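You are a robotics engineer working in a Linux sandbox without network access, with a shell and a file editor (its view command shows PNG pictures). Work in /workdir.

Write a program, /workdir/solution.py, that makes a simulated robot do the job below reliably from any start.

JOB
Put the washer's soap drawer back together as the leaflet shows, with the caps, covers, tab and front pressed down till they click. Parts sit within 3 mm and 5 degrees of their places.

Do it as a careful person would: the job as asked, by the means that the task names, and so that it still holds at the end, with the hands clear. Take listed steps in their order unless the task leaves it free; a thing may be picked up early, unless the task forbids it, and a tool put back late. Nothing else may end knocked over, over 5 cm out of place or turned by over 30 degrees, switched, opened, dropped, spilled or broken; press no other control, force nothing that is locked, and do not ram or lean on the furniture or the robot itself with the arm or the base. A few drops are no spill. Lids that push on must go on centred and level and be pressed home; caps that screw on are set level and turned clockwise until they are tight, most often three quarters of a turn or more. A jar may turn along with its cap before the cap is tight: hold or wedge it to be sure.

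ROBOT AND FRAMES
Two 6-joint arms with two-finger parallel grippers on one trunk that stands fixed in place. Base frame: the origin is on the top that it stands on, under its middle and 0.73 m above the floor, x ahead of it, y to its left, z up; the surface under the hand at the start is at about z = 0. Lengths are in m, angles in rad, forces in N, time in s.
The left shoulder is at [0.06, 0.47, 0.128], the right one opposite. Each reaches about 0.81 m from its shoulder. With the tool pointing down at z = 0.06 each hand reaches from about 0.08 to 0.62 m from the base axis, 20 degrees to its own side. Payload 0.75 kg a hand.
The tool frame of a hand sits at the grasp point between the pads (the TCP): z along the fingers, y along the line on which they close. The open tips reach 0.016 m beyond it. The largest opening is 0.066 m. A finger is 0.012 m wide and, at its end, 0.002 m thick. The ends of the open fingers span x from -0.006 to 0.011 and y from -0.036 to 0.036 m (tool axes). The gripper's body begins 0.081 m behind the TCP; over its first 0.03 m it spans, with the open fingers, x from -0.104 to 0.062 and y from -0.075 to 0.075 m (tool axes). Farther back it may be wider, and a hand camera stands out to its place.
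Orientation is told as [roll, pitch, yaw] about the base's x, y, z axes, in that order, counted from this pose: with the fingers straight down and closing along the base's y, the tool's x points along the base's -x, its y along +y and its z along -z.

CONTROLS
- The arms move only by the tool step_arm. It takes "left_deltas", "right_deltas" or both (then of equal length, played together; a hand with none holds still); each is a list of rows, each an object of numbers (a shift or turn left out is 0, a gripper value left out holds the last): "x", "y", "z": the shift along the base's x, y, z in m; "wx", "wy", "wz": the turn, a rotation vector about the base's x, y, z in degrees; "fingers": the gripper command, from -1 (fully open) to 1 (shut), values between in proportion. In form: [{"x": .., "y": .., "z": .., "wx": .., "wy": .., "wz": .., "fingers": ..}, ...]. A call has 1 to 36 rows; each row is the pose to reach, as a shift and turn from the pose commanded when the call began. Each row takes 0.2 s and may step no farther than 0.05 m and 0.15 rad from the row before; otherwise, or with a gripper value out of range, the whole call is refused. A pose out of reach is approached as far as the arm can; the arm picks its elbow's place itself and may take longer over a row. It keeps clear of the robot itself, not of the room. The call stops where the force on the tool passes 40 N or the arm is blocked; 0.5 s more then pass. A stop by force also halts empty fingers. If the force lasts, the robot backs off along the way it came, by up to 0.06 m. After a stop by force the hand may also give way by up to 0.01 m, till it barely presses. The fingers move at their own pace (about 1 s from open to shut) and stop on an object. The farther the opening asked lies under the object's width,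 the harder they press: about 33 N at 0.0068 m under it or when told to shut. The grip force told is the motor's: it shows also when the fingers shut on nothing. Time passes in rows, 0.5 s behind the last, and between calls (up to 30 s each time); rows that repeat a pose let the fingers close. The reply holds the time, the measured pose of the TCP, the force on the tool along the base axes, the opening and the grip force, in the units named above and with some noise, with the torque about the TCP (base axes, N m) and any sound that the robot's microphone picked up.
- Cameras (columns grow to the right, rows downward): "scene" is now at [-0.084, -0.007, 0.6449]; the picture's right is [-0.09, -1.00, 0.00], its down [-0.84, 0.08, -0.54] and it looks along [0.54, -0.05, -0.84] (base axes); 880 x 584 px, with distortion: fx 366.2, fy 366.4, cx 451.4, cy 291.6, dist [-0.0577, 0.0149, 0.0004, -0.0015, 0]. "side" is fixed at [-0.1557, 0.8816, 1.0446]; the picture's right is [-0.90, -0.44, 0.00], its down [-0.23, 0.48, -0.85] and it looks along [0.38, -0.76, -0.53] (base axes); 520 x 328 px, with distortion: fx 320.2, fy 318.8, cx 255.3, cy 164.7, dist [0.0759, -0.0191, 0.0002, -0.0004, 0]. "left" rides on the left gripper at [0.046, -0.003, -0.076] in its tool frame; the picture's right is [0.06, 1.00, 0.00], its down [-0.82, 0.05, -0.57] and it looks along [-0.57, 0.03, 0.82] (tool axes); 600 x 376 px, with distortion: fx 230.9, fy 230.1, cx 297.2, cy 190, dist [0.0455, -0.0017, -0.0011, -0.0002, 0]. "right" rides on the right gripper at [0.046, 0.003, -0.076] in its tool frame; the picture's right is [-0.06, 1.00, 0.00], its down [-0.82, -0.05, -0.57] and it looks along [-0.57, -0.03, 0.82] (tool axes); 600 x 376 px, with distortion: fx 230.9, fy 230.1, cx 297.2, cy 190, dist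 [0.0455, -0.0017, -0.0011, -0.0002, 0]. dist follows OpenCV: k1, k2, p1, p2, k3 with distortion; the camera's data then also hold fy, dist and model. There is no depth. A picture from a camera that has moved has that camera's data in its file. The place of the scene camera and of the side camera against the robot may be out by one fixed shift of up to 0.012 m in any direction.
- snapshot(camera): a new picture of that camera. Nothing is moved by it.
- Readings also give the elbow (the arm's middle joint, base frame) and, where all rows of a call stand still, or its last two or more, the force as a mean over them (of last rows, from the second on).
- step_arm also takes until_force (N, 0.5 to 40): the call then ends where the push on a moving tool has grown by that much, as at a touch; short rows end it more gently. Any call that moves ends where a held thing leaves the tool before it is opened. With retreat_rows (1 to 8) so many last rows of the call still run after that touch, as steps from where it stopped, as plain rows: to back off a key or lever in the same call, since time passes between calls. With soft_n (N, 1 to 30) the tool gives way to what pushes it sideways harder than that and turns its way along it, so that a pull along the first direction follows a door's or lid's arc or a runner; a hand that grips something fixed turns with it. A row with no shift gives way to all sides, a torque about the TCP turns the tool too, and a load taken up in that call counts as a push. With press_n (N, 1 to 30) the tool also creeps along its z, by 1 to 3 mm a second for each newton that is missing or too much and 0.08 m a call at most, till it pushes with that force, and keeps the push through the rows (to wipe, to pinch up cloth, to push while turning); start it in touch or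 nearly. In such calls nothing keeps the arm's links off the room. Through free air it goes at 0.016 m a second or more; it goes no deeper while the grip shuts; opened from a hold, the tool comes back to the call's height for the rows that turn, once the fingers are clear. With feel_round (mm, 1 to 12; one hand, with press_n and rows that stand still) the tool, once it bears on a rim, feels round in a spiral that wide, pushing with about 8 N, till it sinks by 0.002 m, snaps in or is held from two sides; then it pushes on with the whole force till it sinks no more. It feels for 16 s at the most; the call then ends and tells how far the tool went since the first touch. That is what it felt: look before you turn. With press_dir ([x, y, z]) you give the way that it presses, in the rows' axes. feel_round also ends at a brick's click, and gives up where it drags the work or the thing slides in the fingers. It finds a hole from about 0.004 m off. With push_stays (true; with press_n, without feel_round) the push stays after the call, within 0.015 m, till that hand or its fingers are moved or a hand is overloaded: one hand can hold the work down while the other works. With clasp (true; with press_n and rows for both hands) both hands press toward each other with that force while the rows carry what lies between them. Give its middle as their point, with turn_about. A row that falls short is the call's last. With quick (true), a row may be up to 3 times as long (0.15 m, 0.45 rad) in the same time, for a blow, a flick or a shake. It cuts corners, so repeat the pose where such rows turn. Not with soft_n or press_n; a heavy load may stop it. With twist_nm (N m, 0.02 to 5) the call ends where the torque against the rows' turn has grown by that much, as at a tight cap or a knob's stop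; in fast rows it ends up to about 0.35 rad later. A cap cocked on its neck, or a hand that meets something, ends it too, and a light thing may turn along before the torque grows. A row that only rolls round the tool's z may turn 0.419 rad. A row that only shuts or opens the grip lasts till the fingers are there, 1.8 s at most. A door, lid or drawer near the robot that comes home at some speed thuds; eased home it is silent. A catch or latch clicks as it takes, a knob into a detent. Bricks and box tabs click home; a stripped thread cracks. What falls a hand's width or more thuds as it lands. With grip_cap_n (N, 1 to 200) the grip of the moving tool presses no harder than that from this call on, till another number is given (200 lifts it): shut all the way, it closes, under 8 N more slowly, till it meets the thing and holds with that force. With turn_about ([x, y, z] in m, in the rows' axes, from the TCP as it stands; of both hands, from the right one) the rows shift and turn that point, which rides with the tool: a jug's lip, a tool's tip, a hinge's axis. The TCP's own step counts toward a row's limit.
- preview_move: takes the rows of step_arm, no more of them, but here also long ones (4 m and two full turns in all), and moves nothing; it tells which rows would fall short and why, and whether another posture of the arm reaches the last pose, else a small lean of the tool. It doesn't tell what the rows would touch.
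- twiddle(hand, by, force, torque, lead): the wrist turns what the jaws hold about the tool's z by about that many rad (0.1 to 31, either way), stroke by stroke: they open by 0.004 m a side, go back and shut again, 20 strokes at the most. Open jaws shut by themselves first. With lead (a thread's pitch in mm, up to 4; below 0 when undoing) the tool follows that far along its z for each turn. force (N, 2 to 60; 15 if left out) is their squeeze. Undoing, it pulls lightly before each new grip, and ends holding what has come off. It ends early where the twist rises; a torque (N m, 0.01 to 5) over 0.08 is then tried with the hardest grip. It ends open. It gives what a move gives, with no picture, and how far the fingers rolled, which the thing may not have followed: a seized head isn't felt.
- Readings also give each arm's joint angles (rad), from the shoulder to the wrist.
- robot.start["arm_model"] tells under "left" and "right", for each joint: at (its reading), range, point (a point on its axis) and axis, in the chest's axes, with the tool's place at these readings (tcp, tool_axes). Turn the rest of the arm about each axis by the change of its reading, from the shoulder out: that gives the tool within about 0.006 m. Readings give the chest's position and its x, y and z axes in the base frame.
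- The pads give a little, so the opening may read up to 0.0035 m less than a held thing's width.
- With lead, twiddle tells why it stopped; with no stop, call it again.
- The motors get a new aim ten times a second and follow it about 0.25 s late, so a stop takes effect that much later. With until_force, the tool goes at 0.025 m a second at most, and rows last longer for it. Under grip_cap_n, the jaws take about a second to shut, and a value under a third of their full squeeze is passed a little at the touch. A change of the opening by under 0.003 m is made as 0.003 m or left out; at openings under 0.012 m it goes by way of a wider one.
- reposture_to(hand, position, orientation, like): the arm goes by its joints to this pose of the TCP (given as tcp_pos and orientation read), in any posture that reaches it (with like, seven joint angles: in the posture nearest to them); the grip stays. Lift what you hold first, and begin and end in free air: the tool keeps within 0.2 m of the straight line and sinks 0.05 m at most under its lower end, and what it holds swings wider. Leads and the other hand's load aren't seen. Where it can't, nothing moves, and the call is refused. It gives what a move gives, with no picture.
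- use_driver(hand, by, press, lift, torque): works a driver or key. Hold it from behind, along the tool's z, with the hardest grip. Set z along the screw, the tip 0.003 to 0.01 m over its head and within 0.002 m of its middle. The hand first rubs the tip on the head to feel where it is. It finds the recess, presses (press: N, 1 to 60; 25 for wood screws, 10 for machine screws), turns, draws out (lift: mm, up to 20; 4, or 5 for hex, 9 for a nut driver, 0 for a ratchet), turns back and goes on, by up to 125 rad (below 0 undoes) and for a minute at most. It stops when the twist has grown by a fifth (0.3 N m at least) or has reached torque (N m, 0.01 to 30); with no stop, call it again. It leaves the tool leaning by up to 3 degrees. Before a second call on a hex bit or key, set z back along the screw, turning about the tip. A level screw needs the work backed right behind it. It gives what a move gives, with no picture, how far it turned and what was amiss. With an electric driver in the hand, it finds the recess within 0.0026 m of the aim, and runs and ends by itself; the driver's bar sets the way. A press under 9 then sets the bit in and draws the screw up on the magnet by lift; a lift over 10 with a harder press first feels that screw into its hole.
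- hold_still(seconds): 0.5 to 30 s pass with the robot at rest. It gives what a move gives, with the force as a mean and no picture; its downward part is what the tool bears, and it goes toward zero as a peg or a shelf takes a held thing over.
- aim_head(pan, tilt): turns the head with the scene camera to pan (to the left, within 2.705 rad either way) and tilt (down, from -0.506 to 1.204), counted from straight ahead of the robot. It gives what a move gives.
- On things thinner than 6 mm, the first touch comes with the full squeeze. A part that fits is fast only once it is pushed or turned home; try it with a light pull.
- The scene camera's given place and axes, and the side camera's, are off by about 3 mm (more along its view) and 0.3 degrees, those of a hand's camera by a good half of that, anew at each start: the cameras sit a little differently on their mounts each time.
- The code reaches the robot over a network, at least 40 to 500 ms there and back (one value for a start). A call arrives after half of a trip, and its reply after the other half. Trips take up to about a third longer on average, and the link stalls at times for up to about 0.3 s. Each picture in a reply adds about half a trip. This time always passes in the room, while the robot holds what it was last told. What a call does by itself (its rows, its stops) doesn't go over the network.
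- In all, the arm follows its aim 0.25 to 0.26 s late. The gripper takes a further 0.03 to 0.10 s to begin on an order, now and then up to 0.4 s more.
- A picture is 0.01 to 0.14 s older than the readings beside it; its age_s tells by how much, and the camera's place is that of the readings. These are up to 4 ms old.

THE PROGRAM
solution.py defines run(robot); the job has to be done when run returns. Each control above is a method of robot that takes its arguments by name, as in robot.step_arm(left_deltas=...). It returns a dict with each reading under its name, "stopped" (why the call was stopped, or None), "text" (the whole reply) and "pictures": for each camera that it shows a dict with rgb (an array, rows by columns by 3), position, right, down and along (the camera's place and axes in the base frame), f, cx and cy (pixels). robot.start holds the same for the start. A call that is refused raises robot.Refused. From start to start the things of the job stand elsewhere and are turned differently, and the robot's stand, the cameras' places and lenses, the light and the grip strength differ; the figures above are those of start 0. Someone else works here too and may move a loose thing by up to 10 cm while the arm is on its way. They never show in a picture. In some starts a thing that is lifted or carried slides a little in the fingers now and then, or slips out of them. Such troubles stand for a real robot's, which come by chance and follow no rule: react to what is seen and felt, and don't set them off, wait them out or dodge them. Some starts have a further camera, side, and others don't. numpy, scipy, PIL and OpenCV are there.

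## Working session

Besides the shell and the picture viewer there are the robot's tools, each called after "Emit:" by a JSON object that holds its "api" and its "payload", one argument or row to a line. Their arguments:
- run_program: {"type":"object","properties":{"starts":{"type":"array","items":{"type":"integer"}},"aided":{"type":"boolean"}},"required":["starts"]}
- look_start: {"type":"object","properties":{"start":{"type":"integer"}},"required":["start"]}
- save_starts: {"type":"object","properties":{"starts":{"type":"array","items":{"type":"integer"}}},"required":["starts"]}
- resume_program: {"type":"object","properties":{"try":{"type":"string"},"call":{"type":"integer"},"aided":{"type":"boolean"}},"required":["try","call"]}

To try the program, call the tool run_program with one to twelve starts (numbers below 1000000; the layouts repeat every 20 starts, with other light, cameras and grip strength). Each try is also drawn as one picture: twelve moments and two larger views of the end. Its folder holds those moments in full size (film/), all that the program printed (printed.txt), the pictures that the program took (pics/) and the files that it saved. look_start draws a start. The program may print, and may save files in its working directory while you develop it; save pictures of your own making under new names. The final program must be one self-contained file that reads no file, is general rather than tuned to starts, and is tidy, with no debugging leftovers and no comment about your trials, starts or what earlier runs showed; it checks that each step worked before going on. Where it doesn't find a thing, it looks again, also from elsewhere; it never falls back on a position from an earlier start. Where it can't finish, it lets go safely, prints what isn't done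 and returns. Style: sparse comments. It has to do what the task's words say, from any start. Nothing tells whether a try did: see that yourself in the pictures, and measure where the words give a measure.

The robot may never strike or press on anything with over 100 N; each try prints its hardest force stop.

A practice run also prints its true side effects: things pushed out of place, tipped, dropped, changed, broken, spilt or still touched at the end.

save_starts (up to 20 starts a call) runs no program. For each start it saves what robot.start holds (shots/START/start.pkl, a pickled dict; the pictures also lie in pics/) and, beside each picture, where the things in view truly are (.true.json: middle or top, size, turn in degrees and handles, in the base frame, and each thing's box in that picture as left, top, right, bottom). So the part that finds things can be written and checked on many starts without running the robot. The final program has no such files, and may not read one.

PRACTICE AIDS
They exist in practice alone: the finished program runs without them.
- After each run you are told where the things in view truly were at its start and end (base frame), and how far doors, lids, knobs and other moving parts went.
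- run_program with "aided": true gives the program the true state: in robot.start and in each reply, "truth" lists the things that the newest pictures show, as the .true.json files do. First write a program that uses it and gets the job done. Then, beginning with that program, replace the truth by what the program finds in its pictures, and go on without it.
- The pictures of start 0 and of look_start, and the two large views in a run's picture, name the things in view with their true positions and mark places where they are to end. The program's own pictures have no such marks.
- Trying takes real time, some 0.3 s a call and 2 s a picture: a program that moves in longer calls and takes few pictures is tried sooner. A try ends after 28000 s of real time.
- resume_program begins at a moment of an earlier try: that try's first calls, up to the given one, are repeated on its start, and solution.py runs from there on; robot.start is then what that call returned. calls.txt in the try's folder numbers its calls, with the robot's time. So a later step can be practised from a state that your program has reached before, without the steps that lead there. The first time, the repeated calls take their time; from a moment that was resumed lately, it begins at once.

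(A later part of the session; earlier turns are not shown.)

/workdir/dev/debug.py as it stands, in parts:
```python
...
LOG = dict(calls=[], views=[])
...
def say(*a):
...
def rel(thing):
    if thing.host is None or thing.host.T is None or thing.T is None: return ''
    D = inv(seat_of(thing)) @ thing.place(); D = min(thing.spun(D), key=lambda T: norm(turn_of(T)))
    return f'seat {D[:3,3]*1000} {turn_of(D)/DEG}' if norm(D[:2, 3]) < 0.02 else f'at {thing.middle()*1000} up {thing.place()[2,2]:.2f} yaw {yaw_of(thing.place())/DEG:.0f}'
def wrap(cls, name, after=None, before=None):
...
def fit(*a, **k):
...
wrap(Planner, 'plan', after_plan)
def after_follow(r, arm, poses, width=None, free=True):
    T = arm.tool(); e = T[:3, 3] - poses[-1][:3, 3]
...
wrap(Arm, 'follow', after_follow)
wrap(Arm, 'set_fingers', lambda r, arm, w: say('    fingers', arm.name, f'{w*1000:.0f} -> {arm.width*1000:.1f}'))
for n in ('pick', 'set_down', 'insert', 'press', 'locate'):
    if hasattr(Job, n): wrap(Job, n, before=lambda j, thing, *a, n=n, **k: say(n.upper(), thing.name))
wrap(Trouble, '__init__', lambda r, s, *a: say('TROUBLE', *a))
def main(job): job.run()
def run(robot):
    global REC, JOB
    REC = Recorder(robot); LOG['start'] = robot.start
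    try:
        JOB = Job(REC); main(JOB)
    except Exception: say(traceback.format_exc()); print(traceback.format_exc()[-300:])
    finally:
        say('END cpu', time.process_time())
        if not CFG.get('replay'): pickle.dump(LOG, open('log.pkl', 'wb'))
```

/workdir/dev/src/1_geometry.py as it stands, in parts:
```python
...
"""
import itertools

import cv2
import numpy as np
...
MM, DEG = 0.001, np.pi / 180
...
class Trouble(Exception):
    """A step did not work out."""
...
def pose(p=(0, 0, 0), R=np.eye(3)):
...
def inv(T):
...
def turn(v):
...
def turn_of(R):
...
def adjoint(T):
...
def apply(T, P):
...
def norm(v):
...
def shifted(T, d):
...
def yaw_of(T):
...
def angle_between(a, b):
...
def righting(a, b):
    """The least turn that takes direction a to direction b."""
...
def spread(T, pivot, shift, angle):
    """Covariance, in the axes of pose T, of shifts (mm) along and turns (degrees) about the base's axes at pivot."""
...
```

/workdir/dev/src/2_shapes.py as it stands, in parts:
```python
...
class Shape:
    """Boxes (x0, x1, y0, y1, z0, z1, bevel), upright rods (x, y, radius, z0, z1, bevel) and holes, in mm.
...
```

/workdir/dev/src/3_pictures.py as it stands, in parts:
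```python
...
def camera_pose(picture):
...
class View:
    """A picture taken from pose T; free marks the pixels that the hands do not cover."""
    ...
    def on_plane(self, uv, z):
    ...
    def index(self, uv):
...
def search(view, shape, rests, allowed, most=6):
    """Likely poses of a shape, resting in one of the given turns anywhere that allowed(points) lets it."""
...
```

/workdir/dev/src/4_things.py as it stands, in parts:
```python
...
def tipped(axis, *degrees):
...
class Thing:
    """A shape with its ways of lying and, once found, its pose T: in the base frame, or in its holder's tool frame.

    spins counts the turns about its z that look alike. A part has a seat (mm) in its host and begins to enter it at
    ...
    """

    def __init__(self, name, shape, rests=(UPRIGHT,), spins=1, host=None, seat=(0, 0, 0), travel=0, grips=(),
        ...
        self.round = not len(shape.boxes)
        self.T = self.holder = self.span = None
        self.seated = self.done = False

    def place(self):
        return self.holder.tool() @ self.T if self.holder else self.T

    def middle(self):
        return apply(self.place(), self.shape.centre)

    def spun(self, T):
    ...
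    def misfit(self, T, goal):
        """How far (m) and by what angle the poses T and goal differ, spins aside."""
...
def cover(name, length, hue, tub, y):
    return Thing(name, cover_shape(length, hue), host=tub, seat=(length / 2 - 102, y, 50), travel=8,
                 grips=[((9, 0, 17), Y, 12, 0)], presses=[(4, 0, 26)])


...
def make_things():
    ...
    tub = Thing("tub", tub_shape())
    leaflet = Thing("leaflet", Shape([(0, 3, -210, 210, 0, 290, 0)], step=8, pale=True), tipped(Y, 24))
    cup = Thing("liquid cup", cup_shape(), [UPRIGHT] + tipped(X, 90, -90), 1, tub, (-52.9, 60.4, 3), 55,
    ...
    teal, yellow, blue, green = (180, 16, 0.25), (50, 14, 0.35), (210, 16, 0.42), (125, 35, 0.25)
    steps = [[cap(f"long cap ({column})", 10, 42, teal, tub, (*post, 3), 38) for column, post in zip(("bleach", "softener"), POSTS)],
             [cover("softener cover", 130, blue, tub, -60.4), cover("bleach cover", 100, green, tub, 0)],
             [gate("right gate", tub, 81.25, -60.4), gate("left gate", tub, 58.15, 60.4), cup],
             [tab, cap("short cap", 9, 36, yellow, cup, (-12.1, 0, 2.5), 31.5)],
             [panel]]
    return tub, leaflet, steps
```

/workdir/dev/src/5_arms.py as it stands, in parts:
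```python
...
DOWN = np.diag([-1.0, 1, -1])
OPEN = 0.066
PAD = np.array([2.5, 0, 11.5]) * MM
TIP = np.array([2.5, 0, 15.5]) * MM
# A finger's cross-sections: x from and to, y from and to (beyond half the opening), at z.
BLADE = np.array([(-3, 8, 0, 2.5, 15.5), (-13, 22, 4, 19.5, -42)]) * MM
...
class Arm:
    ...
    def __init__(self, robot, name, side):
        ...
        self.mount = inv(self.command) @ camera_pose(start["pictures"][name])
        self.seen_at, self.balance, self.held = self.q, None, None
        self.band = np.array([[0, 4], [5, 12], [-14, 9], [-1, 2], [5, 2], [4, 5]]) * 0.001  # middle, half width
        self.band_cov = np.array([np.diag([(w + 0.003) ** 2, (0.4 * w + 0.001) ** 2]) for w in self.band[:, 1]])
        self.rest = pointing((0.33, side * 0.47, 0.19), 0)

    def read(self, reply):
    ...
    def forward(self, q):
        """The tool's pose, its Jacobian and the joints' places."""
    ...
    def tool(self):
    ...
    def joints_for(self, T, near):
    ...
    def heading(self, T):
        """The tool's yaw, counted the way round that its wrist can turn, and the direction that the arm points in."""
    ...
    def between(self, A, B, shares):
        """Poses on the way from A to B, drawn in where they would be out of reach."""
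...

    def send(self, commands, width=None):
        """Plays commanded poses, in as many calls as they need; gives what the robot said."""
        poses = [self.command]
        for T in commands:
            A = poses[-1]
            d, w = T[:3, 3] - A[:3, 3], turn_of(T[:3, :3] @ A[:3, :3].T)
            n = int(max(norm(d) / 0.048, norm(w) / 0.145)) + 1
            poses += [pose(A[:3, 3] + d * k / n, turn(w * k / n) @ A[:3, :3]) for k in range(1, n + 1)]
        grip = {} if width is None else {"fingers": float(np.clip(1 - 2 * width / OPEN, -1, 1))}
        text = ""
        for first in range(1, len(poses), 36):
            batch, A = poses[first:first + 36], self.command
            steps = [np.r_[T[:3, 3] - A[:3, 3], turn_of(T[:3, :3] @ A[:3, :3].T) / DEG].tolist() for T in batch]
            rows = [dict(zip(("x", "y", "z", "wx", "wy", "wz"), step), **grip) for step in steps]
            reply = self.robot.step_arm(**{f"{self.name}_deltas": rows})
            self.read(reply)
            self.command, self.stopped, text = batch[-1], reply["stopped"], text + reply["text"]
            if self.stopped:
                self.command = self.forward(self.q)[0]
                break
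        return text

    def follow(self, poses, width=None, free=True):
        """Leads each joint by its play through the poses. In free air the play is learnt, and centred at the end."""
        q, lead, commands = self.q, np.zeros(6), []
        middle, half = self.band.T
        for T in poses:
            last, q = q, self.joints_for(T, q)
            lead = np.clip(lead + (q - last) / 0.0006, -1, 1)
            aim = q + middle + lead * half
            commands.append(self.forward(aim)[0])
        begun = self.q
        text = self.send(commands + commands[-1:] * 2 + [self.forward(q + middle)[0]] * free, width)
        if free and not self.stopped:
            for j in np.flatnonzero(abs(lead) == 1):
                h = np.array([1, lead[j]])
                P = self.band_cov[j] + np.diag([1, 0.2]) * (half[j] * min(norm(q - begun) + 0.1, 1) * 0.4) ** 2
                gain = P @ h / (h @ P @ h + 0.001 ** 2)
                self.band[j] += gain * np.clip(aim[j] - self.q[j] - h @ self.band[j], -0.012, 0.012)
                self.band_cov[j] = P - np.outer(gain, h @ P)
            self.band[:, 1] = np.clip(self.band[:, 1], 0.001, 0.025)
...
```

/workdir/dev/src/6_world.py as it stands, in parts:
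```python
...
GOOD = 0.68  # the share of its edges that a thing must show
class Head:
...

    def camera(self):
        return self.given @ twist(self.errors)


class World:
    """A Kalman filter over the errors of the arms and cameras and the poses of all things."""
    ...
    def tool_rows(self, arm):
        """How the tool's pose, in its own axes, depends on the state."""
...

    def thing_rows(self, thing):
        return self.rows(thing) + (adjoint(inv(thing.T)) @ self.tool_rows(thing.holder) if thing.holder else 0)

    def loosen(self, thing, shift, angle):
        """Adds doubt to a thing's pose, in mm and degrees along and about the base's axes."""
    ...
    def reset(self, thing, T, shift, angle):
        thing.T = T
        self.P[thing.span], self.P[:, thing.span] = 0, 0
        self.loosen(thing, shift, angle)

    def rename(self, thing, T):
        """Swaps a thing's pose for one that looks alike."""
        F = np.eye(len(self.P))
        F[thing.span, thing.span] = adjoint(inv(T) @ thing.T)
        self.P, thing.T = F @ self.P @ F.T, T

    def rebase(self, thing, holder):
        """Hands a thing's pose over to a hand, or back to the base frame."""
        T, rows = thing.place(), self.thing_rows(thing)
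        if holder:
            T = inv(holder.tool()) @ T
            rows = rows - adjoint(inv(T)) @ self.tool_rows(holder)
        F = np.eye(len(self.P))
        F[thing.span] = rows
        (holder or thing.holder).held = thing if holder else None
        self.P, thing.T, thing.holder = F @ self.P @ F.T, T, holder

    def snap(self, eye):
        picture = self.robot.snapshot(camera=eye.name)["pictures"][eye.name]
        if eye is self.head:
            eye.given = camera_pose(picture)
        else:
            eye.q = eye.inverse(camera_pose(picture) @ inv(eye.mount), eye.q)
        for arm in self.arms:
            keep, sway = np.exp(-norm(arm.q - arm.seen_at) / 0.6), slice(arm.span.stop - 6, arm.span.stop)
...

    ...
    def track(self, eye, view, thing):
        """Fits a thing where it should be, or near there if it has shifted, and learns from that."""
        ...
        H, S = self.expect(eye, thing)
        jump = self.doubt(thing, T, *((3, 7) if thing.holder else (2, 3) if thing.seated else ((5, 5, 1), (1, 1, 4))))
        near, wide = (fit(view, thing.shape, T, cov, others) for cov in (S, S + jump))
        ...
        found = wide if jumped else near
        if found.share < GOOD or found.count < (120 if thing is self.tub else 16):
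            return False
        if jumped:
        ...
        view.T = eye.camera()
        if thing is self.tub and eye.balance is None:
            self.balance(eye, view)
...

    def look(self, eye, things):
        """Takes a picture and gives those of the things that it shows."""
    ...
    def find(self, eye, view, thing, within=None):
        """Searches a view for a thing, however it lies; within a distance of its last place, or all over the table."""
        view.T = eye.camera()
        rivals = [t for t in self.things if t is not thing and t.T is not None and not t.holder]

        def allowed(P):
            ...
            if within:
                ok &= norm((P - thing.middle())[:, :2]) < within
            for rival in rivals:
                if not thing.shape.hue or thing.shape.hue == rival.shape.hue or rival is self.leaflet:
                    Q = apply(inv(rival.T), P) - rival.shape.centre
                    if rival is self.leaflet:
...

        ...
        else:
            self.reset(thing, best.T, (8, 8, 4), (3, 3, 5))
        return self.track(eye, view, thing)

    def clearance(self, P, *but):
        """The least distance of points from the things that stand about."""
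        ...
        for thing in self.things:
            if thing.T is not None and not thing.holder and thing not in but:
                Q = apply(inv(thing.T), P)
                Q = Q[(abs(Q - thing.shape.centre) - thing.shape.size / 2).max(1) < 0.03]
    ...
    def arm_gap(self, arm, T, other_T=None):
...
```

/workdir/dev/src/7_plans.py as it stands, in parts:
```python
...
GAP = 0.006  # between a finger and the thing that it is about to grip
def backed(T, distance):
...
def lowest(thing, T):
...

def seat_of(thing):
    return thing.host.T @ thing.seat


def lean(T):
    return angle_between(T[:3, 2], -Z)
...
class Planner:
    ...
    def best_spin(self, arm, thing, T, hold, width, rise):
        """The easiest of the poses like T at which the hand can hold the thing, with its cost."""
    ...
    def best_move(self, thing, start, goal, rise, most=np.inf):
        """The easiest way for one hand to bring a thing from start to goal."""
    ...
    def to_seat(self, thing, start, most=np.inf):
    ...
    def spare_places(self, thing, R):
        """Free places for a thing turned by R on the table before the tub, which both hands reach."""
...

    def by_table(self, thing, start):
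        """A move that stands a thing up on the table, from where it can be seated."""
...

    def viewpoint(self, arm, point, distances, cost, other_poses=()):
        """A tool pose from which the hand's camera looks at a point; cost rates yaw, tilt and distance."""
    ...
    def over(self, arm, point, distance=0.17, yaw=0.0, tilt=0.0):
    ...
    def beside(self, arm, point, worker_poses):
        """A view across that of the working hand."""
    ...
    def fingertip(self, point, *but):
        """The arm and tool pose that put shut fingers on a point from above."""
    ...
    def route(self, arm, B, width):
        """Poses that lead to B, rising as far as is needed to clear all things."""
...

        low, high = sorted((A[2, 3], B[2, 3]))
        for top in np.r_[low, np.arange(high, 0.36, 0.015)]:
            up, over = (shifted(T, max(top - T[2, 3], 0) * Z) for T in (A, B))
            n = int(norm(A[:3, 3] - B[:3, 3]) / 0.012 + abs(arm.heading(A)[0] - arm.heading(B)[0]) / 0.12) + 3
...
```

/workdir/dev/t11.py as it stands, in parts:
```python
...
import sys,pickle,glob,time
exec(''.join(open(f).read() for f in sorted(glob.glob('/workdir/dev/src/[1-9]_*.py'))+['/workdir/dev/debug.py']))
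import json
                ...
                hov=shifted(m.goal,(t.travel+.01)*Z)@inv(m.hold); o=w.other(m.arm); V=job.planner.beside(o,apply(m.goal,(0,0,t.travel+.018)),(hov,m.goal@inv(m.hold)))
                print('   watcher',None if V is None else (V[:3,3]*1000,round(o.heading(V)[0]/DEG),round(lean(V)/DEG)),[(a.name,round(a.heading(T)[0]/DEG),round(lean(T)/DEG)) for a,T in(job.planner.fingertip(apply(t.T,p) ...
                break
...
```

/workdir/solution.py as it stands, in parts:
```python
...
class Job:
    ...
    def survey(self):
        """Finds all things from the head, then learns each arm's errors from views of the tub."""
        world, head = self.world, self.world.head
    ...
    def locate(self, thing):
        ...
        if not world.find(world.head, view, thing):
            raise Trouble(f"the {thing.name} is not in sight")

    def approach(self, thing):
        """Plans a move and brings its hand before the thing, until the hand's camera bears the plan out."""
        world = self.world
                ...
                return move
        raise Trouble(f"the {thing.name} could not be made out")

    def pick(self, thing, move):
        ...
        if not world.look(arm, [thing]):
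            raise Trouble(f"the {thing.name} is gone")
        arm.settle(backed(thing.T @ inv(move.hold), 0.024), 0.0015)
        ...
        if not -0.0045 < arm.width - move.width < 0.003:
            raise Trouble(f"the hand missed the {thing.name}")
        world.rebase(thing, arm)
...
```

View /workdir/v/007_start7.png

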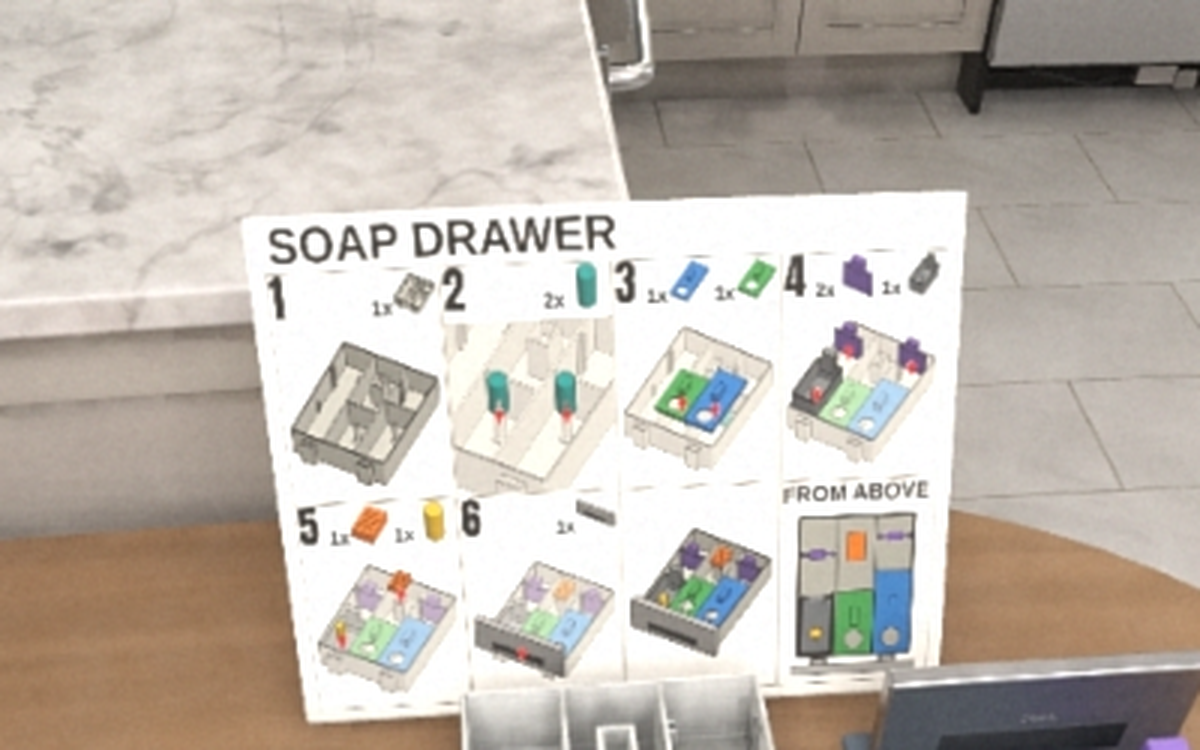

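```bash
cd /workdir; cat > /tmp/b.py <<'E'
import sys,glob,json,pickle
exec(''.join(open(f).read() for f in sorted(glob.glob('/workdir/dev/src/[1-4]_*.py'))))
from PIL import Image
np.set_printoptions(precision=4,suppress=True)
f='/workdir/runs/007_start7/pics/027_scene.png'
pic=json.load(open(f[:-3]+'json')); pic['rgb']=np.array(Image.open(f))[...,:3]
v=View(pic,camera_pose(pic))
print(v.on_plane([(331,72.3),(572.3,63.3)],0.262), v.on_plane([(352,240.3),(561.3,229.7)],-0.003))
for L,th in ((297,27),(290,24),(300,28),(306,30),(292,25)):
    sh=Shape([(0, 3, -210, 210, 0, L, 0)], step=8, pale=True)
    T=pose((0.519,-0.081,-0.003),turn(-1*DEG*Z)@turn(th*DEG*Y))
    r=fit(v,sh,T,spread(T,T[:3,3],(8,8,1),(0.3,1,2)))
    print(L,th,r.count,r.share,r.support,r.T[:3,3],turn_of(r.T)/DEG)
E
python3 /tmp/b.py
```

```text
[[ 0.6803  0.1265  0.262 ]
 [ 0.6719 -0.2982  0.262 ]] [[ 0.5294  0.1317 -0.003 ]
 [ 0.5173 -0.2918 -0.003 ]]
297 27 120 0.5172413793103449 37.177901222740466 [ 0.5237 -0.0804 -0.0017] [ 0.2341 26.9792 -1.2061]
290 24 103 0.44782608695652176 32.52818459957862 [ 0.5237 -0.0804 -0.0029] [ 0.181  25.378  -1.0756]
300 28 112 0.6292134831460674 33.082234584182785 [ 0.5224 -0.0808 -0.0026] [ 0.0883 27.0714 -1.1881]
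306 30 149 0.8277777777777777 40.844887679656615 [ 0.522  -0.0802 -0.0022] [ 0.2499 27.9922 -1.3347]
292 25 115 0.5 34.652621596384755 [ 0.525  -0.0807 -0.0026] [ 0.2116 26.2832 -1.0715]
```

```bash
cd /workdir/dev; cp -r src src_v1; python3 - <<'E'
import re
def sub(f,a,b,n=1):
    s=open(f).read(); assert a in s,(f,a); open(f,'w').write(s.replace(a,b) if n==0 else s.replace(a,b,n))
f='src/4_things.py'
sub(f,'''"""A shape with its ways of lying and, once found, its pose T: in the base frame, or in its holder's tool frame.''','''"""A shape with its ways of lying and, once found, its pose T: in the base frame, or in that of its holder.''')
sub(f,'''        self.T = self.holder = self.span = None
        self.seated = self.done = False

    def place(self):
        return self.holder.tool() @ self.T if self.holder else self.T
''','''        self.T = self.holder = self.span = None
        self.last_seen, self.top_known, self.home = np.array([0.35, 0, 0]), False, False

    def place(self):
        return self.holder.place() @ self.T if self.holder else self.T

    def goal(self):
        return self.host.place() @ self.seat
''')
sub(f,"seat=(length / 2 - 102, y, 50), travel=8","seat=(length / 2 - 102, y, 50.7), travel=7.3")
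sub(f,"Shape([(0, 3, -210, 210, 0, 290, 0)], step=8, pale=True), tipped(Y, 24))","Shape([(0, 3, -210, 210, 0, 306, 0)], step=8, pale=True), tipped(Y, 29))")
sub(f,"(*post, 3), 38)","(*post, 6), 35)")
sub(f,"(-12.1, 0, 2.5), 31.5)","(-12.1, 0, 5), 29)")

f='src/5_arms.py'
sub(f,'''OPEN = 0.066
''','''OPEN = 0.066
PLAY = np.array([5, 10, 7, 3, 3, 5]) * 0.001  # how far friction lets each joint trail its aim
TOUCH = 8  # N; friction alone reads less
''')
sub(f,'''        self.seen_at, self.balance, self.held = self.q, None, None
        self.band = np.array([[0, 4], [5, 12], [-14, 9], [-1, 2], [5, 2], [4, 5]]) * 0.001  # middle, half width
        self.band_cov = np.array([np.diag([(w + 0.003) ** 2, (0.4 * w + 0.001) ** 2]) for w in self.band[:, 1]])
''','''        self.seen_at, self.balance, self.held, self.stopped, self.clicks = self.q, None, None, None, 0
        self.sag, self.lead = np.array([0, 4, -10, -3, 2, 4]) * 0.001, np.zeros(6)
''')
sub(f,'''    def camera(self):
        return self.tool()''','''    place = tool

    def camera(self):
        return self.tool()''')
s=open(f).read(); s=s[:s.index('    def send(self')]
s+='''    def send(self, commands, width=None):
        """Plays commanded poses, in as many calls as they need."""
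        poses = [self.command]
        for T in commands:
            A = poses[-1]
            d, w = T[:3, 3] - A[:3, 3], turn_of(T[:3, :3] @ A[:3, :3].T)
            n = int(max(norm(d) / 0.048, norm(w) / 0.145)) + 1
            poses += [pose(A[:3, 3] + d * k / n, turn(w * k / n) @ A[:3, :3]) for k in range(1, n + 1)]
        grip = {} if width is None else {"fingers": float(np.clip(1 - 2 * width / OPEN, -1, 1))}
        for first in range(1, len(poses), 36):
            batch, A = poses[first:first + 36], self.command
            steps = [np.r_[T[:3, 3] - A[:3, 3], turn_of(T[:3, :3] @ A[:3, :3].T) / DEG].round(7).tolist() for T in batch]
            rows = [dict(zip(("x", "y", "z", "wx", "wy", "wz"), step), **grip) for step in steps]
            reply = self.robot.step_arm(**{f"{self.name}_deltas": rows})
            self.read(reply)
            self.command, self.stopped = batch[-1], reply["stopped"]
            self.clicks += bool(re.search(r"heard:.*(snap|click)", reply["text"]))
            if self.stopped:
                self.command = self.forward(self.q)[0]
                break

    def follow(self, poses, width=None):
        """Leads each joint by its play through the poses, and learns how far the joints sag."""
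        q, commands = self.q, []
        for T in poses:
            last, q = q, self.joints_for(T, q)
            self.lead = np.clip(self.lead + (q - last) / 0.003, -1, 1)
            commands.append(self.forward(q + self.sag + self.lead * PLAY)[0])
        self.send(commands + commands[-1:], width)
        self.check_free()
        self.sag += 0.4 * np.clip(q - self.q, -0.01, 0.01)

    def check_free(self):
        if self.stopped or self.force[2] > TOUCH or norm(self.force) > 2 * TOUCH:
            raise Trouble(f"the {self.name} hand was stopped on its way")

    def line(self, A, B, step=0.04):
        turning = abs(self.heading(B)[0] - self.heading(A)[0]) + angle_between(A[:3, 2], B[:3, 2])
        n = int(1.25 * max(norm(B[:3, 3] - A[:3, 3]) / step, turning / 0.125) + 1.9)
        s = np.linspace(0, 1, n + 1)[1:]
        return self.between(A, B, s - 0.25 * np.sin(2 * np.pi * s) / (2 * np.pi) * (1 + 2 * (step < 0.02)))

    def move(self, T, width=None, step=0.04):
        self.follow(self.line(self.tool(), T, step), width)

    def slide(self, d, step=0.008):
        """Shifts the command without turning it, which disturbs the joints least."""
        n = int(norm(d) / step) + 1
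        self.send([shifted(self.command, d * min(k / n, 1)) for k in range(1, n + 2)])

    def settle(self, T, tolerance, point=PAD, way=None):
        """Brings a point of the tool to where the pose T has it, always arriving from the same side and along way."""
        way = T[:3, 2] if way is None else way
        side = np.cross(Z, T[:3, 3] - self.shoulder)
        side *= 0.016 * np.copysign(1, side @ way if abs(side @ way) > 0.05 else self.lead[0])
        for gain in (1, 1, 0.8, 0.6, 0.5, 0.5, 0.5):
            now = self.tool()
            miss, askew = apply(T, point) - apply(now, point), turn_of(T[:3, :3] @ now[:3, :3].T)
            if norm(miss - 0.65 * way * (miss @ way)) < tolerance and norm(askew) < 0.008 + 8 * tolerance:
                return
            askew *= gain * (norm(askew) > 0.007)
            aim = pose(self.command[:3, 3] + gain * miss - np.cross(askew, now[:3, :3] @ point), turn(askew) @ self.command[:3, :3])
            run_up = zip((1, 1, 0.6, 0.25, 0, 0, 0, 0), (1, 1, 0.75, 0.5, 0.3, 0.1, 0, 0))
            self.send([shifted(aim, -a * side - b * 0.010 * way) for a, b in run_up])
            self.check_free()

    def push(self, way, length, force):
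        """Goes along way until it has gone the length, bears with the force or hears a click, and eases off."""
        begun, clicks, sent, gone = self.tool()[:3, 3], self.clicks, 0, 0
        while gone < length - 0.001 and -self.force @ way < force and sent - gone < 0.004 + force * MM:
            step = 0.005 if sent - gone > 0.003 or not sent else np.clip(length - gone, 0.004, 0.01)
            self.slide(step * way, 0.004)
            sent, gone = sent + step, (self.tool()[:3, 3] - begun) @ way
            if self.stopped or self.clicks > clicks:
                break
        if sent - gone > 0.004 and not self.stopped:
            self.slide((gone - sent) * way)

    def set_fingers(self, width):
        self.send([self.command] * (int(abs(width - self.width) / OPEN * 5) + 2), width)


'''
open(f,'w').write(s)
sub('src/1_geometry.py','import itertools\n','import itertools\nimport re\n')

f='src/6_world.py'
sub(f,'''    def thing_rows(self, thing):
        return self.rows(thing) + (adjoint(inv(thing.T)) @ self.tool_rows(thing.holder) if thing.holder else 0)
''','''    def pose_rows(self, item):
        if item in self.arms:
            return self.tool_rows(item)
        return self.rows(item) + (adjoint(inv(item.T)) @ self.pose_rows(item.holder) if item.holder else 0)
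''')
sub(f,'''        thing.T = T
        self.P[thing.span], self.P[:, thing.span] = 0, 0
''','''        thing.T, thing.holder = T, None
        self.P[thing.span], self.P[:, thing.span] = 0, 0
''')
sub(f,'''    def rename(self, thing, T):
        """Swaps a thing's pose for one that looks alike."""
        F = np.eye(len(self.P))
        F[thing.span, thing.span] = adjoint(inv(T) @ thing.T)
        self.P, thing.T = F @ self.P @ F.T, T
''','''    def rename(self, thing, T):
        """Swaps a thing's pose for T, which looks alike."""
        F, change = np.eye(len(self.P)), inv(thing.place()) @ T
        F[thing.span, thing.span] = adjoint(inv(change))
        self.P, thing.T = F @ self.P @ F.T, thing.T @ change
''')
s=open(f).read(); a=s.index('    def rebase('); b=s.index('    def snap(')
s=s[:a]+'''    def rebase(self, thing, holder):
        """Hands a thing's pose over to a hand, to its host, or back to the base frame."""
        T, rows = thing.place(), self.pose_rows(thing)
        if holder:
            T = inv(holder.place()) @ T
            rows = rows - adjoint(inv(T)) @ self.pose_rows(holder)
        F = np.eye(len(self.P))
        F[thing.span] = rows
        self.P, thing.T, thing.holder = F @ self.P @ F.T, T, holder
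        for arm in self.arms:
            arm.held = next((t for t in self.parts if t.holder is arm), None)

    def forget(self, thing):
        if thing.T is not None:
            self.rebase(thing, None)
            thing.last_seen, thing.T = thing.middle(), None

'''+s[b:]
s=s.replace('self.thing_rows(','self.pose_rows(')
s=s.replace('''*((3, 7) if thing.holder else (2, 3) if thing.seated else ((5, 5, 1), (1, 1, 4))))''','''*((3, 7) if thing.holder else ((5, 5, 1), (1, 1, 4))))''')
s=s.replace('''        if found.share < GOOD or found.count < (120 if thing is self.tub else 16):
            return False''','''        tub = thing is self.tub
        if found.share < (0.55 if tub and not jumped else GOOD) or found.count < (120 if tub else 12):
            return False''')
s=s.replace("if thing is self.tub and eye.balance is None:","if tub and eye.balance is None:")
s=s.replace("if t is not thing and t.T is not None and not t.holder]\n","if t is not thing and t.T is not None and t.holder is not thing]\n        near = thing.last_seen if thing.T is None else thing.middle()\n")
s=s.replace("norm((P - thing.middle())[:, :2])","norm((P - near)[:, :2])")
s=s.replace("                if not thing.shape.hue or thing.shape.hue == rival.shape.hue or rival is self.leaflet:\n                    Q = apply(inv(rival.T), P)","                if not thing.shape.hue or thing.shape.hue == rival.shape.hue or rival is self.leaflet:\n                    Q = apply(inv(rival.place()), P)")
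s=s.replace("            self.reset(thing, best.T, (8, 8, 4), (3, 3, 5))\n        return self.track(eye, view, thing)","            self.reset(thing, best.T, (8, 8, 4), (3, 3, 5))\n        thing.top_known = False\n        self.track(eye, view, thing)\n        return True")
s=s.replace('''            if thing.T is not None and not thing.holder and thing not in but:
                Q = apply(inv(thing.T), P)''','''            if thing.T is not None and thing.holder not in self.arms and thing not in but:
                Q = apply(inv(thing.place()), P)''')
open(f,'w').write(s)

f='src/7_plans.py'
s=open(f).read()
s=s.replace('''def seat_of(thing):
    return thing.host.T @ thing.seat


''','').replace('seat_of(thing)','thing.goal()')
a=s.index('    def by_table('); b=s.index('    def viewpoint(')
s=s[:a]+'''    def by_table(self, thing, start, most=np.inf):
        """A move that stands a thing up on the table, from where it can be seated for less than most."""
        ahead = yaw_of(self.world.tub.T)
        for yaw in (0,) if thing.round else (0, 90, -90, 45, -45, 180, 135, -135):
            for place in itertools.islice(self.spare_places(thing, turn((ahead + yaw * DEG) * Z)), 2):
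                move = self.to_seat(thing, place, most) and self.best_move(thing, start, place, 0.03)
                if move:
                    return move

    def turned_round(self, thing, start):
        """A move that leaves a thing lying as it does, at a place and heading from where it can go on."""
        for yaw in (90, -90, 45, -45, 135, -135, 180, 0):
            for place in itertools.islice(self.spare_places(thing, turn(yaw * DEG * Z) @ start[:3, :3]), 1):
                onward = self.by_table(thing, place) if thing.stands else self.to_seat(thing, place)
                move = onward and self.best_move(thing, start, place, 0.03)
                if move:
                    return move

    def plan(self, thing):
        """The next move toward a thing's seat: straight there, by way of the table, or first turned round on it."""
        start = thing.place()
        move = self.to_seat(thing, start)
        if thing.stands and not (move and move.cost < 2.5):
            move = self.by_table(thing, start, move.cost - 1.5 if move else np.inf) or move
        move = move or self.turned_round(thing, start)
        if not move:
            raise Trouble(f"no hand can take the {thing.name} as it lies")
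        return move

    def put_down(self, thing):
        """A pose on the table to which a hand can bring the thing as it holds it now."""
        arm = thing.holder
        for rest, yaw in itertools.product(thing.rests[not thing.stands:], range(0, 360, 30)):
            for place in self.spare_places(thing, turn(yaw * DEG * Z) @ rest):
                goal = self.best_spin(arm, thing, place, thing.T, arm.width, 0.03)[1]
                if goal is not None:
                    return goal
        return next(self.spare_places(thing, thing.place()[:3, :3]), thing.place())

'''+s[b:]
s=s.replace('''        low, high = sorted((A[2, 3], B[2, 3]))
        for top in np.r_[low, np.arange(high, 0.36, 0.015)]:''','''        low, high = sorted((A[2, 3], B[2, 3]))
        least = 0.125 if not arm.held and norm(A[:2, 3] - B[:2, 3]) > 0.06 else 0
        for top in np.r_[max(low, least), np.arange(max(high, least), 0.36, 0.015)]:''')
open(f,'w').write(s)
E
cat > src/8_job.py <<'E'
# ---------------------------------------------------------------- the job

class Job:
    def __init__(self, robot):
        self.robot, self.world = robot, World(robot)
        self.planner, self.arms, self.tub = Planner(self.world), self.world.arms, self.world.tub

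    def travel(self, arm, T, width=None):
        world, other = self.world, self.world.other(arm)
        poses = self.planner.route(arm, T, arm.width if width is None else max(width, arm.width)) or [T]
        if T is not arm.rest and min(world.arm_gap(arm, step) for step in poses[::-2]) < 0.015:
            self.park(other)
        arm.follow(poses, width)

    def park(self, *arms):
        for arm in arms:
            if norm(arm.tool()[:3, 3] - arm.rest[:3, 3]) > 0.03:
                self.travel(arm, arm.rest)

    def sight(self, eye, view, thing):
        return self.world.track(eye, view, thing) or self.world.find(eye, view, thing, 0.15)

    def locate(self, thing):
        """Looks all over the table for a thing: from the head, then with the hands' cameras."""
        world, head = self.world, self.world.head
        self.park(*self.arms)
        if thing is not self.tub:
            world.forget(thing)
        for pan, tilt in ((-0.1, 0.95), (0.35, 1.05), (-0.55, 1.05)):
            self.robot.aim_head(pan=pan, tilt=tilt)
            view = world.snap(head)
            if thing is not self.tub:
                self.sight(head, view, self.tub)
            if world.find(head, view, thing):
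                return
        spots = [thing.last_seen * (1, 1, 0)] * 2 + [np.array([x, y, 0]) for x in (0.42, 0.22) for y in (-0.35, -0.1, 0.15)]
        for k, spot in enumerate(spots):
            free = [arm for arm in self.arms if not arm.held]
            arm = min(free, key=lambda a: norm(spot - a.shoulder))
            T = self.planner.over(arm, spot, 0.22, -arm.side * (k == 1) * 90 * DEG)
            if T is not None:
                self.travel(arm, T, OPEN)
                if world.find(arm, world.snap(arm), thing):
                    return
        raise Trouble(f"the {thing.name} is not in sight")

    def survey(self):
        """Finds all things from the head, then learns each arm's errors from views of the tub."""
        world, head = self.world, self.world.head
        for arm in self.arms:
            arm.move(arm.rest, OPEN)
        self.locate(self.tub)
        view = world.snap(head)
        for thing in sorted(world.things[1:], key=lambda t: (t is not world.leaflet, not t.shape.hue)):
            world.find(head, view, thing)
        for arm in self.arms:
            for yaw, tilt in ((50, 12), (0, 12), (85, 36)):
                T = self.planner.over(arm, apply(self.tub.T, (-0.03, 0, 0.05)), 0.2, -arm.side * yaw * DEG, tilt * DEG)
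                self.travel(arm, T)
                if not world.look(arm, [self.tub]):
                    self.locate(self.tub)
            self.park(arm)
        world.look(head, world.things)

    def approach(self, thing):
        """Plans a move and brings its hand before the thing, until the hand's camera bears the plan out."""
        world = self.world
        for _ in range(5):
            if thing.T is None:
                self.locate(thing)
            move = self.planner.plan(thing)
            arm = move.arm
            world.rename(thing, move.start)
            self.travel(arm, arm.between(*[backed(move.start @ inv(move.hold), 0.055)] * 2, [1])[0], OPEN)
            if not self.sight(arm, world.snap(arm), thing):
                world.forget(thing)
                continue
            shift, angle = thing.misfit(thing.place(), move.start)
            if shift < 0.012 and angle < 10 * DEG:
                world.rename(thing, min(thing.spun(thing.place()), key=lambda T: norm(turn_of(inv(T) @ move.start))))
                return move
        raise Trouble(f"the {thing.name} could not be made out")

    def pick(self, thing, move):
        world, arm = self.world, move.arm
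        before = backed(thing.place() @ inv(move.hold), 0.024)
        arm.move(before, move.width + 2 * GAP, 0.02)
        arm.settle(before, 0.0015)
        if not world.look(arm, [thing]):
            raise Trouble(f"the {thing.name} is gone")
        grasp = thing.place() @ inv(move.hold)
        if norm(backed(grasp, 0.024)[:3, 3] - arm.tool()[:3, 3]) > 0.003:
            arm.settle(backed(grasp, 0.024), 0.0015)
        arm.slide(apply(grasp, PAD) - apply(arm.tool(), PAD))
        arm.check_free()
        arm.settle(grasp, 0.0014)
        arm.set_fingers(0)
        if not -0.0045 < arm.width - move.width < 0.003:
            raise Trouble(f"the hand missed the {thing.name}")
        world.rebase(thing, arm)
        world.loosen(thing, 0.7, 1.5)
        arm.slide(0.04 * Z)

    def check_hold(self, thing, move):
        if move.arm.width < move.width - 0.006:
            raise Trouble(f"the {thing.name} has slipped out")
        return self.world.look(move.arm, [thing])

    def let_go(self, thing):
        arm = thing.holder
        self.world.rebase(thing, None)
        self.world.loosen(thing, 1, 2)
        arm.set_fingers(min(arm.width + 2 * GAP, OPEN))
        arm.slide(-0.045 * arm.tool()[:3, 2], 0.012)

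    def set_down(self, thing, move):
        arm = move.arm
        self.travel(arm, shifted(move.goal @ inv(thing.T), 0.03 * Z))
        self.check_hold(thing, move)
        arm.move(shifted(move.goal @ inv(thing.T), 0.01 * Z), step=0.015)
        arm.push(-Z, lowest(thing, thing.place()) + 0.006, 5)
        self.let_go(thing)
        T = pose(thing.T[:3, 3], righting(thing.T[:3, :3] @ move.goal[2, :3], Z) @ thing.T[:3, :3])
        self.world.reset(thing, shifted(T, -lowest(thing, T) * Z), (2, 2, 0.3), (0.3, 0.3, 3))

    def line_up(self, thing, move):
        """Looks at a held part and the tub with both hands' cameras."""
        world, arm = self.world, move.arm
        world.loosen(self.tub, (0.2, 0.2, 0), (0, 0, 0.1))
        things = list(dict.fromkeys([self.tub, thing.host, thing]))
        seen = [t for eye in (world.other(arm), arm) for t in world.look(eye, things)]
        if self.tub not in seen:
            arm.slide(0.03 * Z)
            self.locate(self.tub)
            raise Trouble("the tub had been moved")
        if thing not in seen:
            raise Trouble(f"the {thing.name} can't be seen in the hand")

    def insert(self, thing, move):
        """Lines a held part up over its seat, lowers it and presses it home."""
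        world, arm, watcher = self.world, move.arm, self.world.other(move.arm)
        spin = pose(R=(inv(thing.goal()) @ move.goal)[:3, :3])
        spin = min(thing.spun(np.eye(4)), key=lambda S: norm(turn_of(inv(S) @ spin)))

        def tool_at(height):
            return thing.goal() @ pose(height * Z) @ spin @ inv(thing.T)

        def height():
            return (inv(thing.goal()) @ thing.place())[2, 3]

        near = thing.travel + 0.007
        high = max(near + 0.005, 0.07 - thing.goal()[2, 3])
        self.travel(arm, tool_at(high))
        aside = self.planner.beside(watcher, apply(thing.goal(), (near + 0.01) * Z), (arm.tool(), tool_at(0)))
        if aside is not None:
            self.travel(watcher, aside, OPEN)
        self.line_up(thing, move)
        for _ in range(3):
            arm.settle(tool_at(near), 0.0012, thing.T[:3, 3], -Z)
            before = tool_at(near)
            self.line_up(thing, move)
            if norm(apply(before, thing.T[:3, 3]) - apply(tool_at(near), thing.T[:3, 3])) < 0.0015:
                break
        arm.settle(tool_at(thing.travel + 0.003), 0.0005, thing.T[:3, 3], -Z)
        clicks = arm.clicks
        arm.push(-Z, height() + 0.004, 7)
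        if height() > 0.004 and arm.clicks == clicks:
            raise Trouble(f"the {thing.name} did not go in")
        if len(thing.presses) and arm.clicks == clicks:
            arm.push(-Z, 0.006, 32)
        thing.home = arm.clicks > clicks or not len(thing.presses)
        self.let_go(thing)
        world.rebase(thing, thing.host)

    def press(self, thing):
        """Presses a part down with shut fingers until it clicks."""
        for point in thing.presses:
            arm, T = self.planner.fingertip(apply(thing.place(), point), thing)
            self.travel(arm, shifted(T, 0.02 * Z), 0)
            arm.settle(shifted(T, 0.005 * Z), 0.001, TIP, -Z)
            clicks = arm.clicks
            arm.push(-Z, 0.012, 34)
            arm.slide(0.035 * Z, 0.012)
            thing.home |= arm.clicks > clicks

    def confirm(self, thing):
        """Checks that a part sits in its place, and presses it if it has not clicked yet."""
        world = self.world
        if not thing.home:
            self.press(thing)
        seen = [t for arm in self.arms if norm(arm.tool()[:2, 3] - thing.middle()[:2]) < 0.25
                for t in world.look(arm, [self.tub, thing])]
        shift, angle = thing.misfit(thing.place(), thing.goal())
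        if not (thing.home and len(thing.presses)) and (thing not in seen or shift > 0.003 or angle > 5 * DEG):
            world.rebase(thing, None)
            raise Trouble(f"the {thing.name} does not sit right")

    def back_off(self, thing, move):
        """Frees the hands after a mishap."""
        for arm in self.arms:
            if arm.held and arm.width < move.width - 0.006:
                self.world.forget(thing)
            if arm.tool()[2, 3] < 0.16 and (arm.held or arm.stopped or move and arm is move.arm):
                if not arm.held and arm.width < OPEN - 0.005:
                    arm.set_fingers(arm.width + 2 * GAP)
                arm.slide(0.04 * (Z if arm.held else -arm.tool()[:3, 2]))

    def fit_part(self, thing):
        move, mishaps = None, 0
        while True:
            try:
                if thing.holder is thing.host:
                    return self.confirm(thing)
                if not thing.holder:
                    move = self.approach(thing)
                    self.pick(thing, move)
                self.check_hold(thing, move)
                (self.insert if move.seats else self.set_down)(thing, move)
            except Trouble:
                mishaps += 1
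                if mishaps > 5:
                    raise
                self.back_off(thing, move)

    def run(self):
        self.survey()
        for thing in self.world.parts:
            self.fit_part(thing)
        self.park(*self.arms)


def run(robot):
    Job(robot).run()
E
python3 - <<'E'
s=open('/workdir/dev/debug.py').read()
s=s.replace("inv(seat_of(thing))","inv(thing.goal())")
a=s.index("def after_follow"); b=s.index("wrap(Arm, 'set_fingers'")
s=s[:a]+'''def state(arm): return f'F {arm.force} w {arm.width*1000:.1f} ' + (rel(arm.held) if arm.held else f'tcp {arm.tool()[:3,3]*1000}')
def after_follow(r, arm, poses, width=None):
    T = arm.tool(); e = T[:3, 3] - poses[-1][:3, 3]
    say('    move', arm.name, len(poses), 'miss', e * 1000, f'{norm(turn_of(inv(T) @ poses[-1]))/DEG:.1f}deg', state(arm))
wrap(Arm, 'follow', after_follow)
N0 = [0]
def mark(*a, **k): N0[0] = len(LOG['calls'])
wrap(Arm, 'settle', lambda r, arm, T, tol, point=PAD, way=None: say('    settle', arm.name, len(LOG['calls']) - N0[0], 'miss', (apply(arm.tool(), point) - apply(T, point)) * 1000, f'{norm(turn_of(inv(arm.tool()) @ T))/DEG:.1f}deg', state(arm)), mark)
wrap(Arm, 'slide', lambda r, arm, d, step=0: say('    slide', arm.name, d * 1000, state(arm)))
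'''+s[b:]
s=s.replace("('pick', 'set_down', 'insert', 'press', 'locate')","('pick', 'set_down', 'insert', 'press', 'locate', 'confirm')")
s=s.replace("def main(job): job.run()","""def main(job): job.run()
def only(job, names):
    job.survey()
    for thing in job.world.parts:
        if any(n in thing.name for n in names):
            try: job.fit_part(thing)
            except Trouble:
                say('GAVE UP', thing.name); print('GAVE UP', thing.name)
                if thing.holder in job.arms: return
    job.park(*job.arms)""")
open('/workdir/dev/debug.py','w').write(s)
E
sed -i 's/^for n in map(int,sys.argv\[1\].split(.,.)):/CFG["replay"]=1\n&/; s/apply(t.T,p)/apply(t.place(),p)/' t11.py; python3 t11.py 7 plan 2>&1 | cut -c1-200
```

```text
START 7
[1 0s]   track scene tub ok 1453/0.88/406 1450/0.88/406  [370.1 -65.4  29. ] err [-4.9 -0.4 -0. ]
[2 0s]   find FAILED scene leaflet
[2 0s]   track scene long cap (bleach) ok 55/1.00/14 55/1.00/14  at [290.9 186.8  24.8] up 1.00 yaw -90 err [-1.1  1.8 -4.2]
[2 0s]   track scene long cap (softener) ok 55/1.00/14 55/1.00/14  at [291.1 247.1  25. ] up 1.00 yaw -90 err [-0.9  2.1 -4. ]
[2 0s]   track scene softener cover ok 182/0.97/52 182/0.97/52  at [403.7 136.7  20.6] up 1.00 yaw -0 err [-1.3 -0.3 -0.4]
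[2 0s]   track scene bleach cover ok 197/0.96/56 199/0.97/56  at [407.1 234.8  16.6] up 1.00 yaw -0 err [ 2.1  1.8 -4.4]
[2 0s]   track scene right gate ok 78/0.81/21 80/0.82/21  at [ 345.8 -387.2   37.4] up 1.00 yaw -1 err [-0.2 -7.2 -6.6]
[2 0s]   track scene left gate ok 80/0.83/21 77/0.81/21  at [ 392.4 -386.6   39.4] up 1.00 yaw -1 err [-0.6 -6.6 -4.6]
[2 0s]   track scene release tab ok 56/0.72/16 57/0.73/16  at [ 283.7 -384.4   20.8] up 1.00 yaw 177 err [-4.3 -4.4 -3.2]
[2 0s]   track scene short cap ok 52/1.00/16 52/1.00/16   err [-1.5  1.4 -4.1]
[2 0s]   track scene liquid cup ok 226/0.86/68 226/0.86/68  at [ 323.  -268.2   41.2] up 1.00 yaw 0 err [-2.  -3.2 -3.8]
[2 0s]   track scene front panel ok 205/0.88/52 206/0.88/52  at [ 451.1 -327.8   47. ] up 1.00 yaw -1 err [-2.9 -2.8 -2. ]
[2 0s] PLAN long cap (bleach) left table cost 0.0 pick yaw -45 lean 0; goal yaw -75 lean 0 cpu 33
[2 0s] PLAN long cap (bleach) right seat cost 0.0 pick yaw 75 lean 0; goal yaw 45 lean 0 cpu 33
   watcher (array([254.1,  24.6, 133. ]), -45, 48) [('right', 60, 0)]
[2 0s] PLAN long cap (softener) left table cost 0.0 pick yaw -45 lean 0; goal yaw -75 lean 0 cpu 34
[2 0s] PLAN long cap (softener) right seat cost 0.0 pick yaw 75 lean 0; goal yaw 45 lean 0 cpu 34
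   watcher (array([283.8, -35.9, 133. ]), -45, 48) [('right', 45, 0)]
[2 0s] PLAN softener cover left table cost 0.3 pick yaw -0 lean 2; goal yaw -0 lean 0 cpu 34
[2 0s] PLAN softener cover right seat cost 0.3 pick yaw -0 lean 0; goal yaw -0 lean 0 cpu 34
   watcher (array([335.3,  -0.9, 150. ]), -90, 48) [('right', 45, 0)]
[2 0s] PLAN bleach cover left table cost 0.3 pick yaw -0 lean 2; goal yaw -0 lean 0 cpu 35
[2 0s] PLAN bleach cover right seat cost 0.3 pick yaw -0 lean 0; goal yaw -0 lean 0 cpu 35
   watcher (array([320.6,  59.6, 150. ]), -90, 48) [('right', 60, 0)]
[2 0s] PLAN right gate right seat cost 0.3 pick yaw 89 lean 3; goal yaw 90 lean 0 cpu 35
   watcher (array([344.3, -61.8, 150. ]), -30, 48) []
[2 0s] PLAN left gate right seat cost 2.0 pick yaw 89 lean 17; goal yaw -90 lean 16 cpu 35
   watcher (array([308.8,  29.3, 150. ]), -15, 48) []
[2 0s] PLAN liquid cup right seat cost 0.4 pick yaw 0 lean 8; goal yaw -0 lean 8 cpu 35
   watcher (array([292.3,  98.9, 174.3]), -75, 36) []
[2 0s] PLAN release tab right seat cost 0.4 pick yaw -3 lean 8; goal yaw -0 lean 8 cpu 35
   watcher (array([440.9,  59. , 146.6]), -90, 48) [('right', 135, 0)]
[2 0s] PLAN short cap left seat cost 0.0 pick yaw -52 lean 1; goal yaw -60 lean 0 cpu 36
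   watcher (array([186.8, -75.8, 174.8]), 30, 36) [('right', 60, 0)]
[2 0s] PLAN front panel right seat cost 0.1 pick yaw 89 lean 1; goal yaw 90 lean 0 cpu 36
   watcher (array([127. , -62.4, 114. ]), 0, 48) [('right', 60, 0)]
cpu 35.837802298
```

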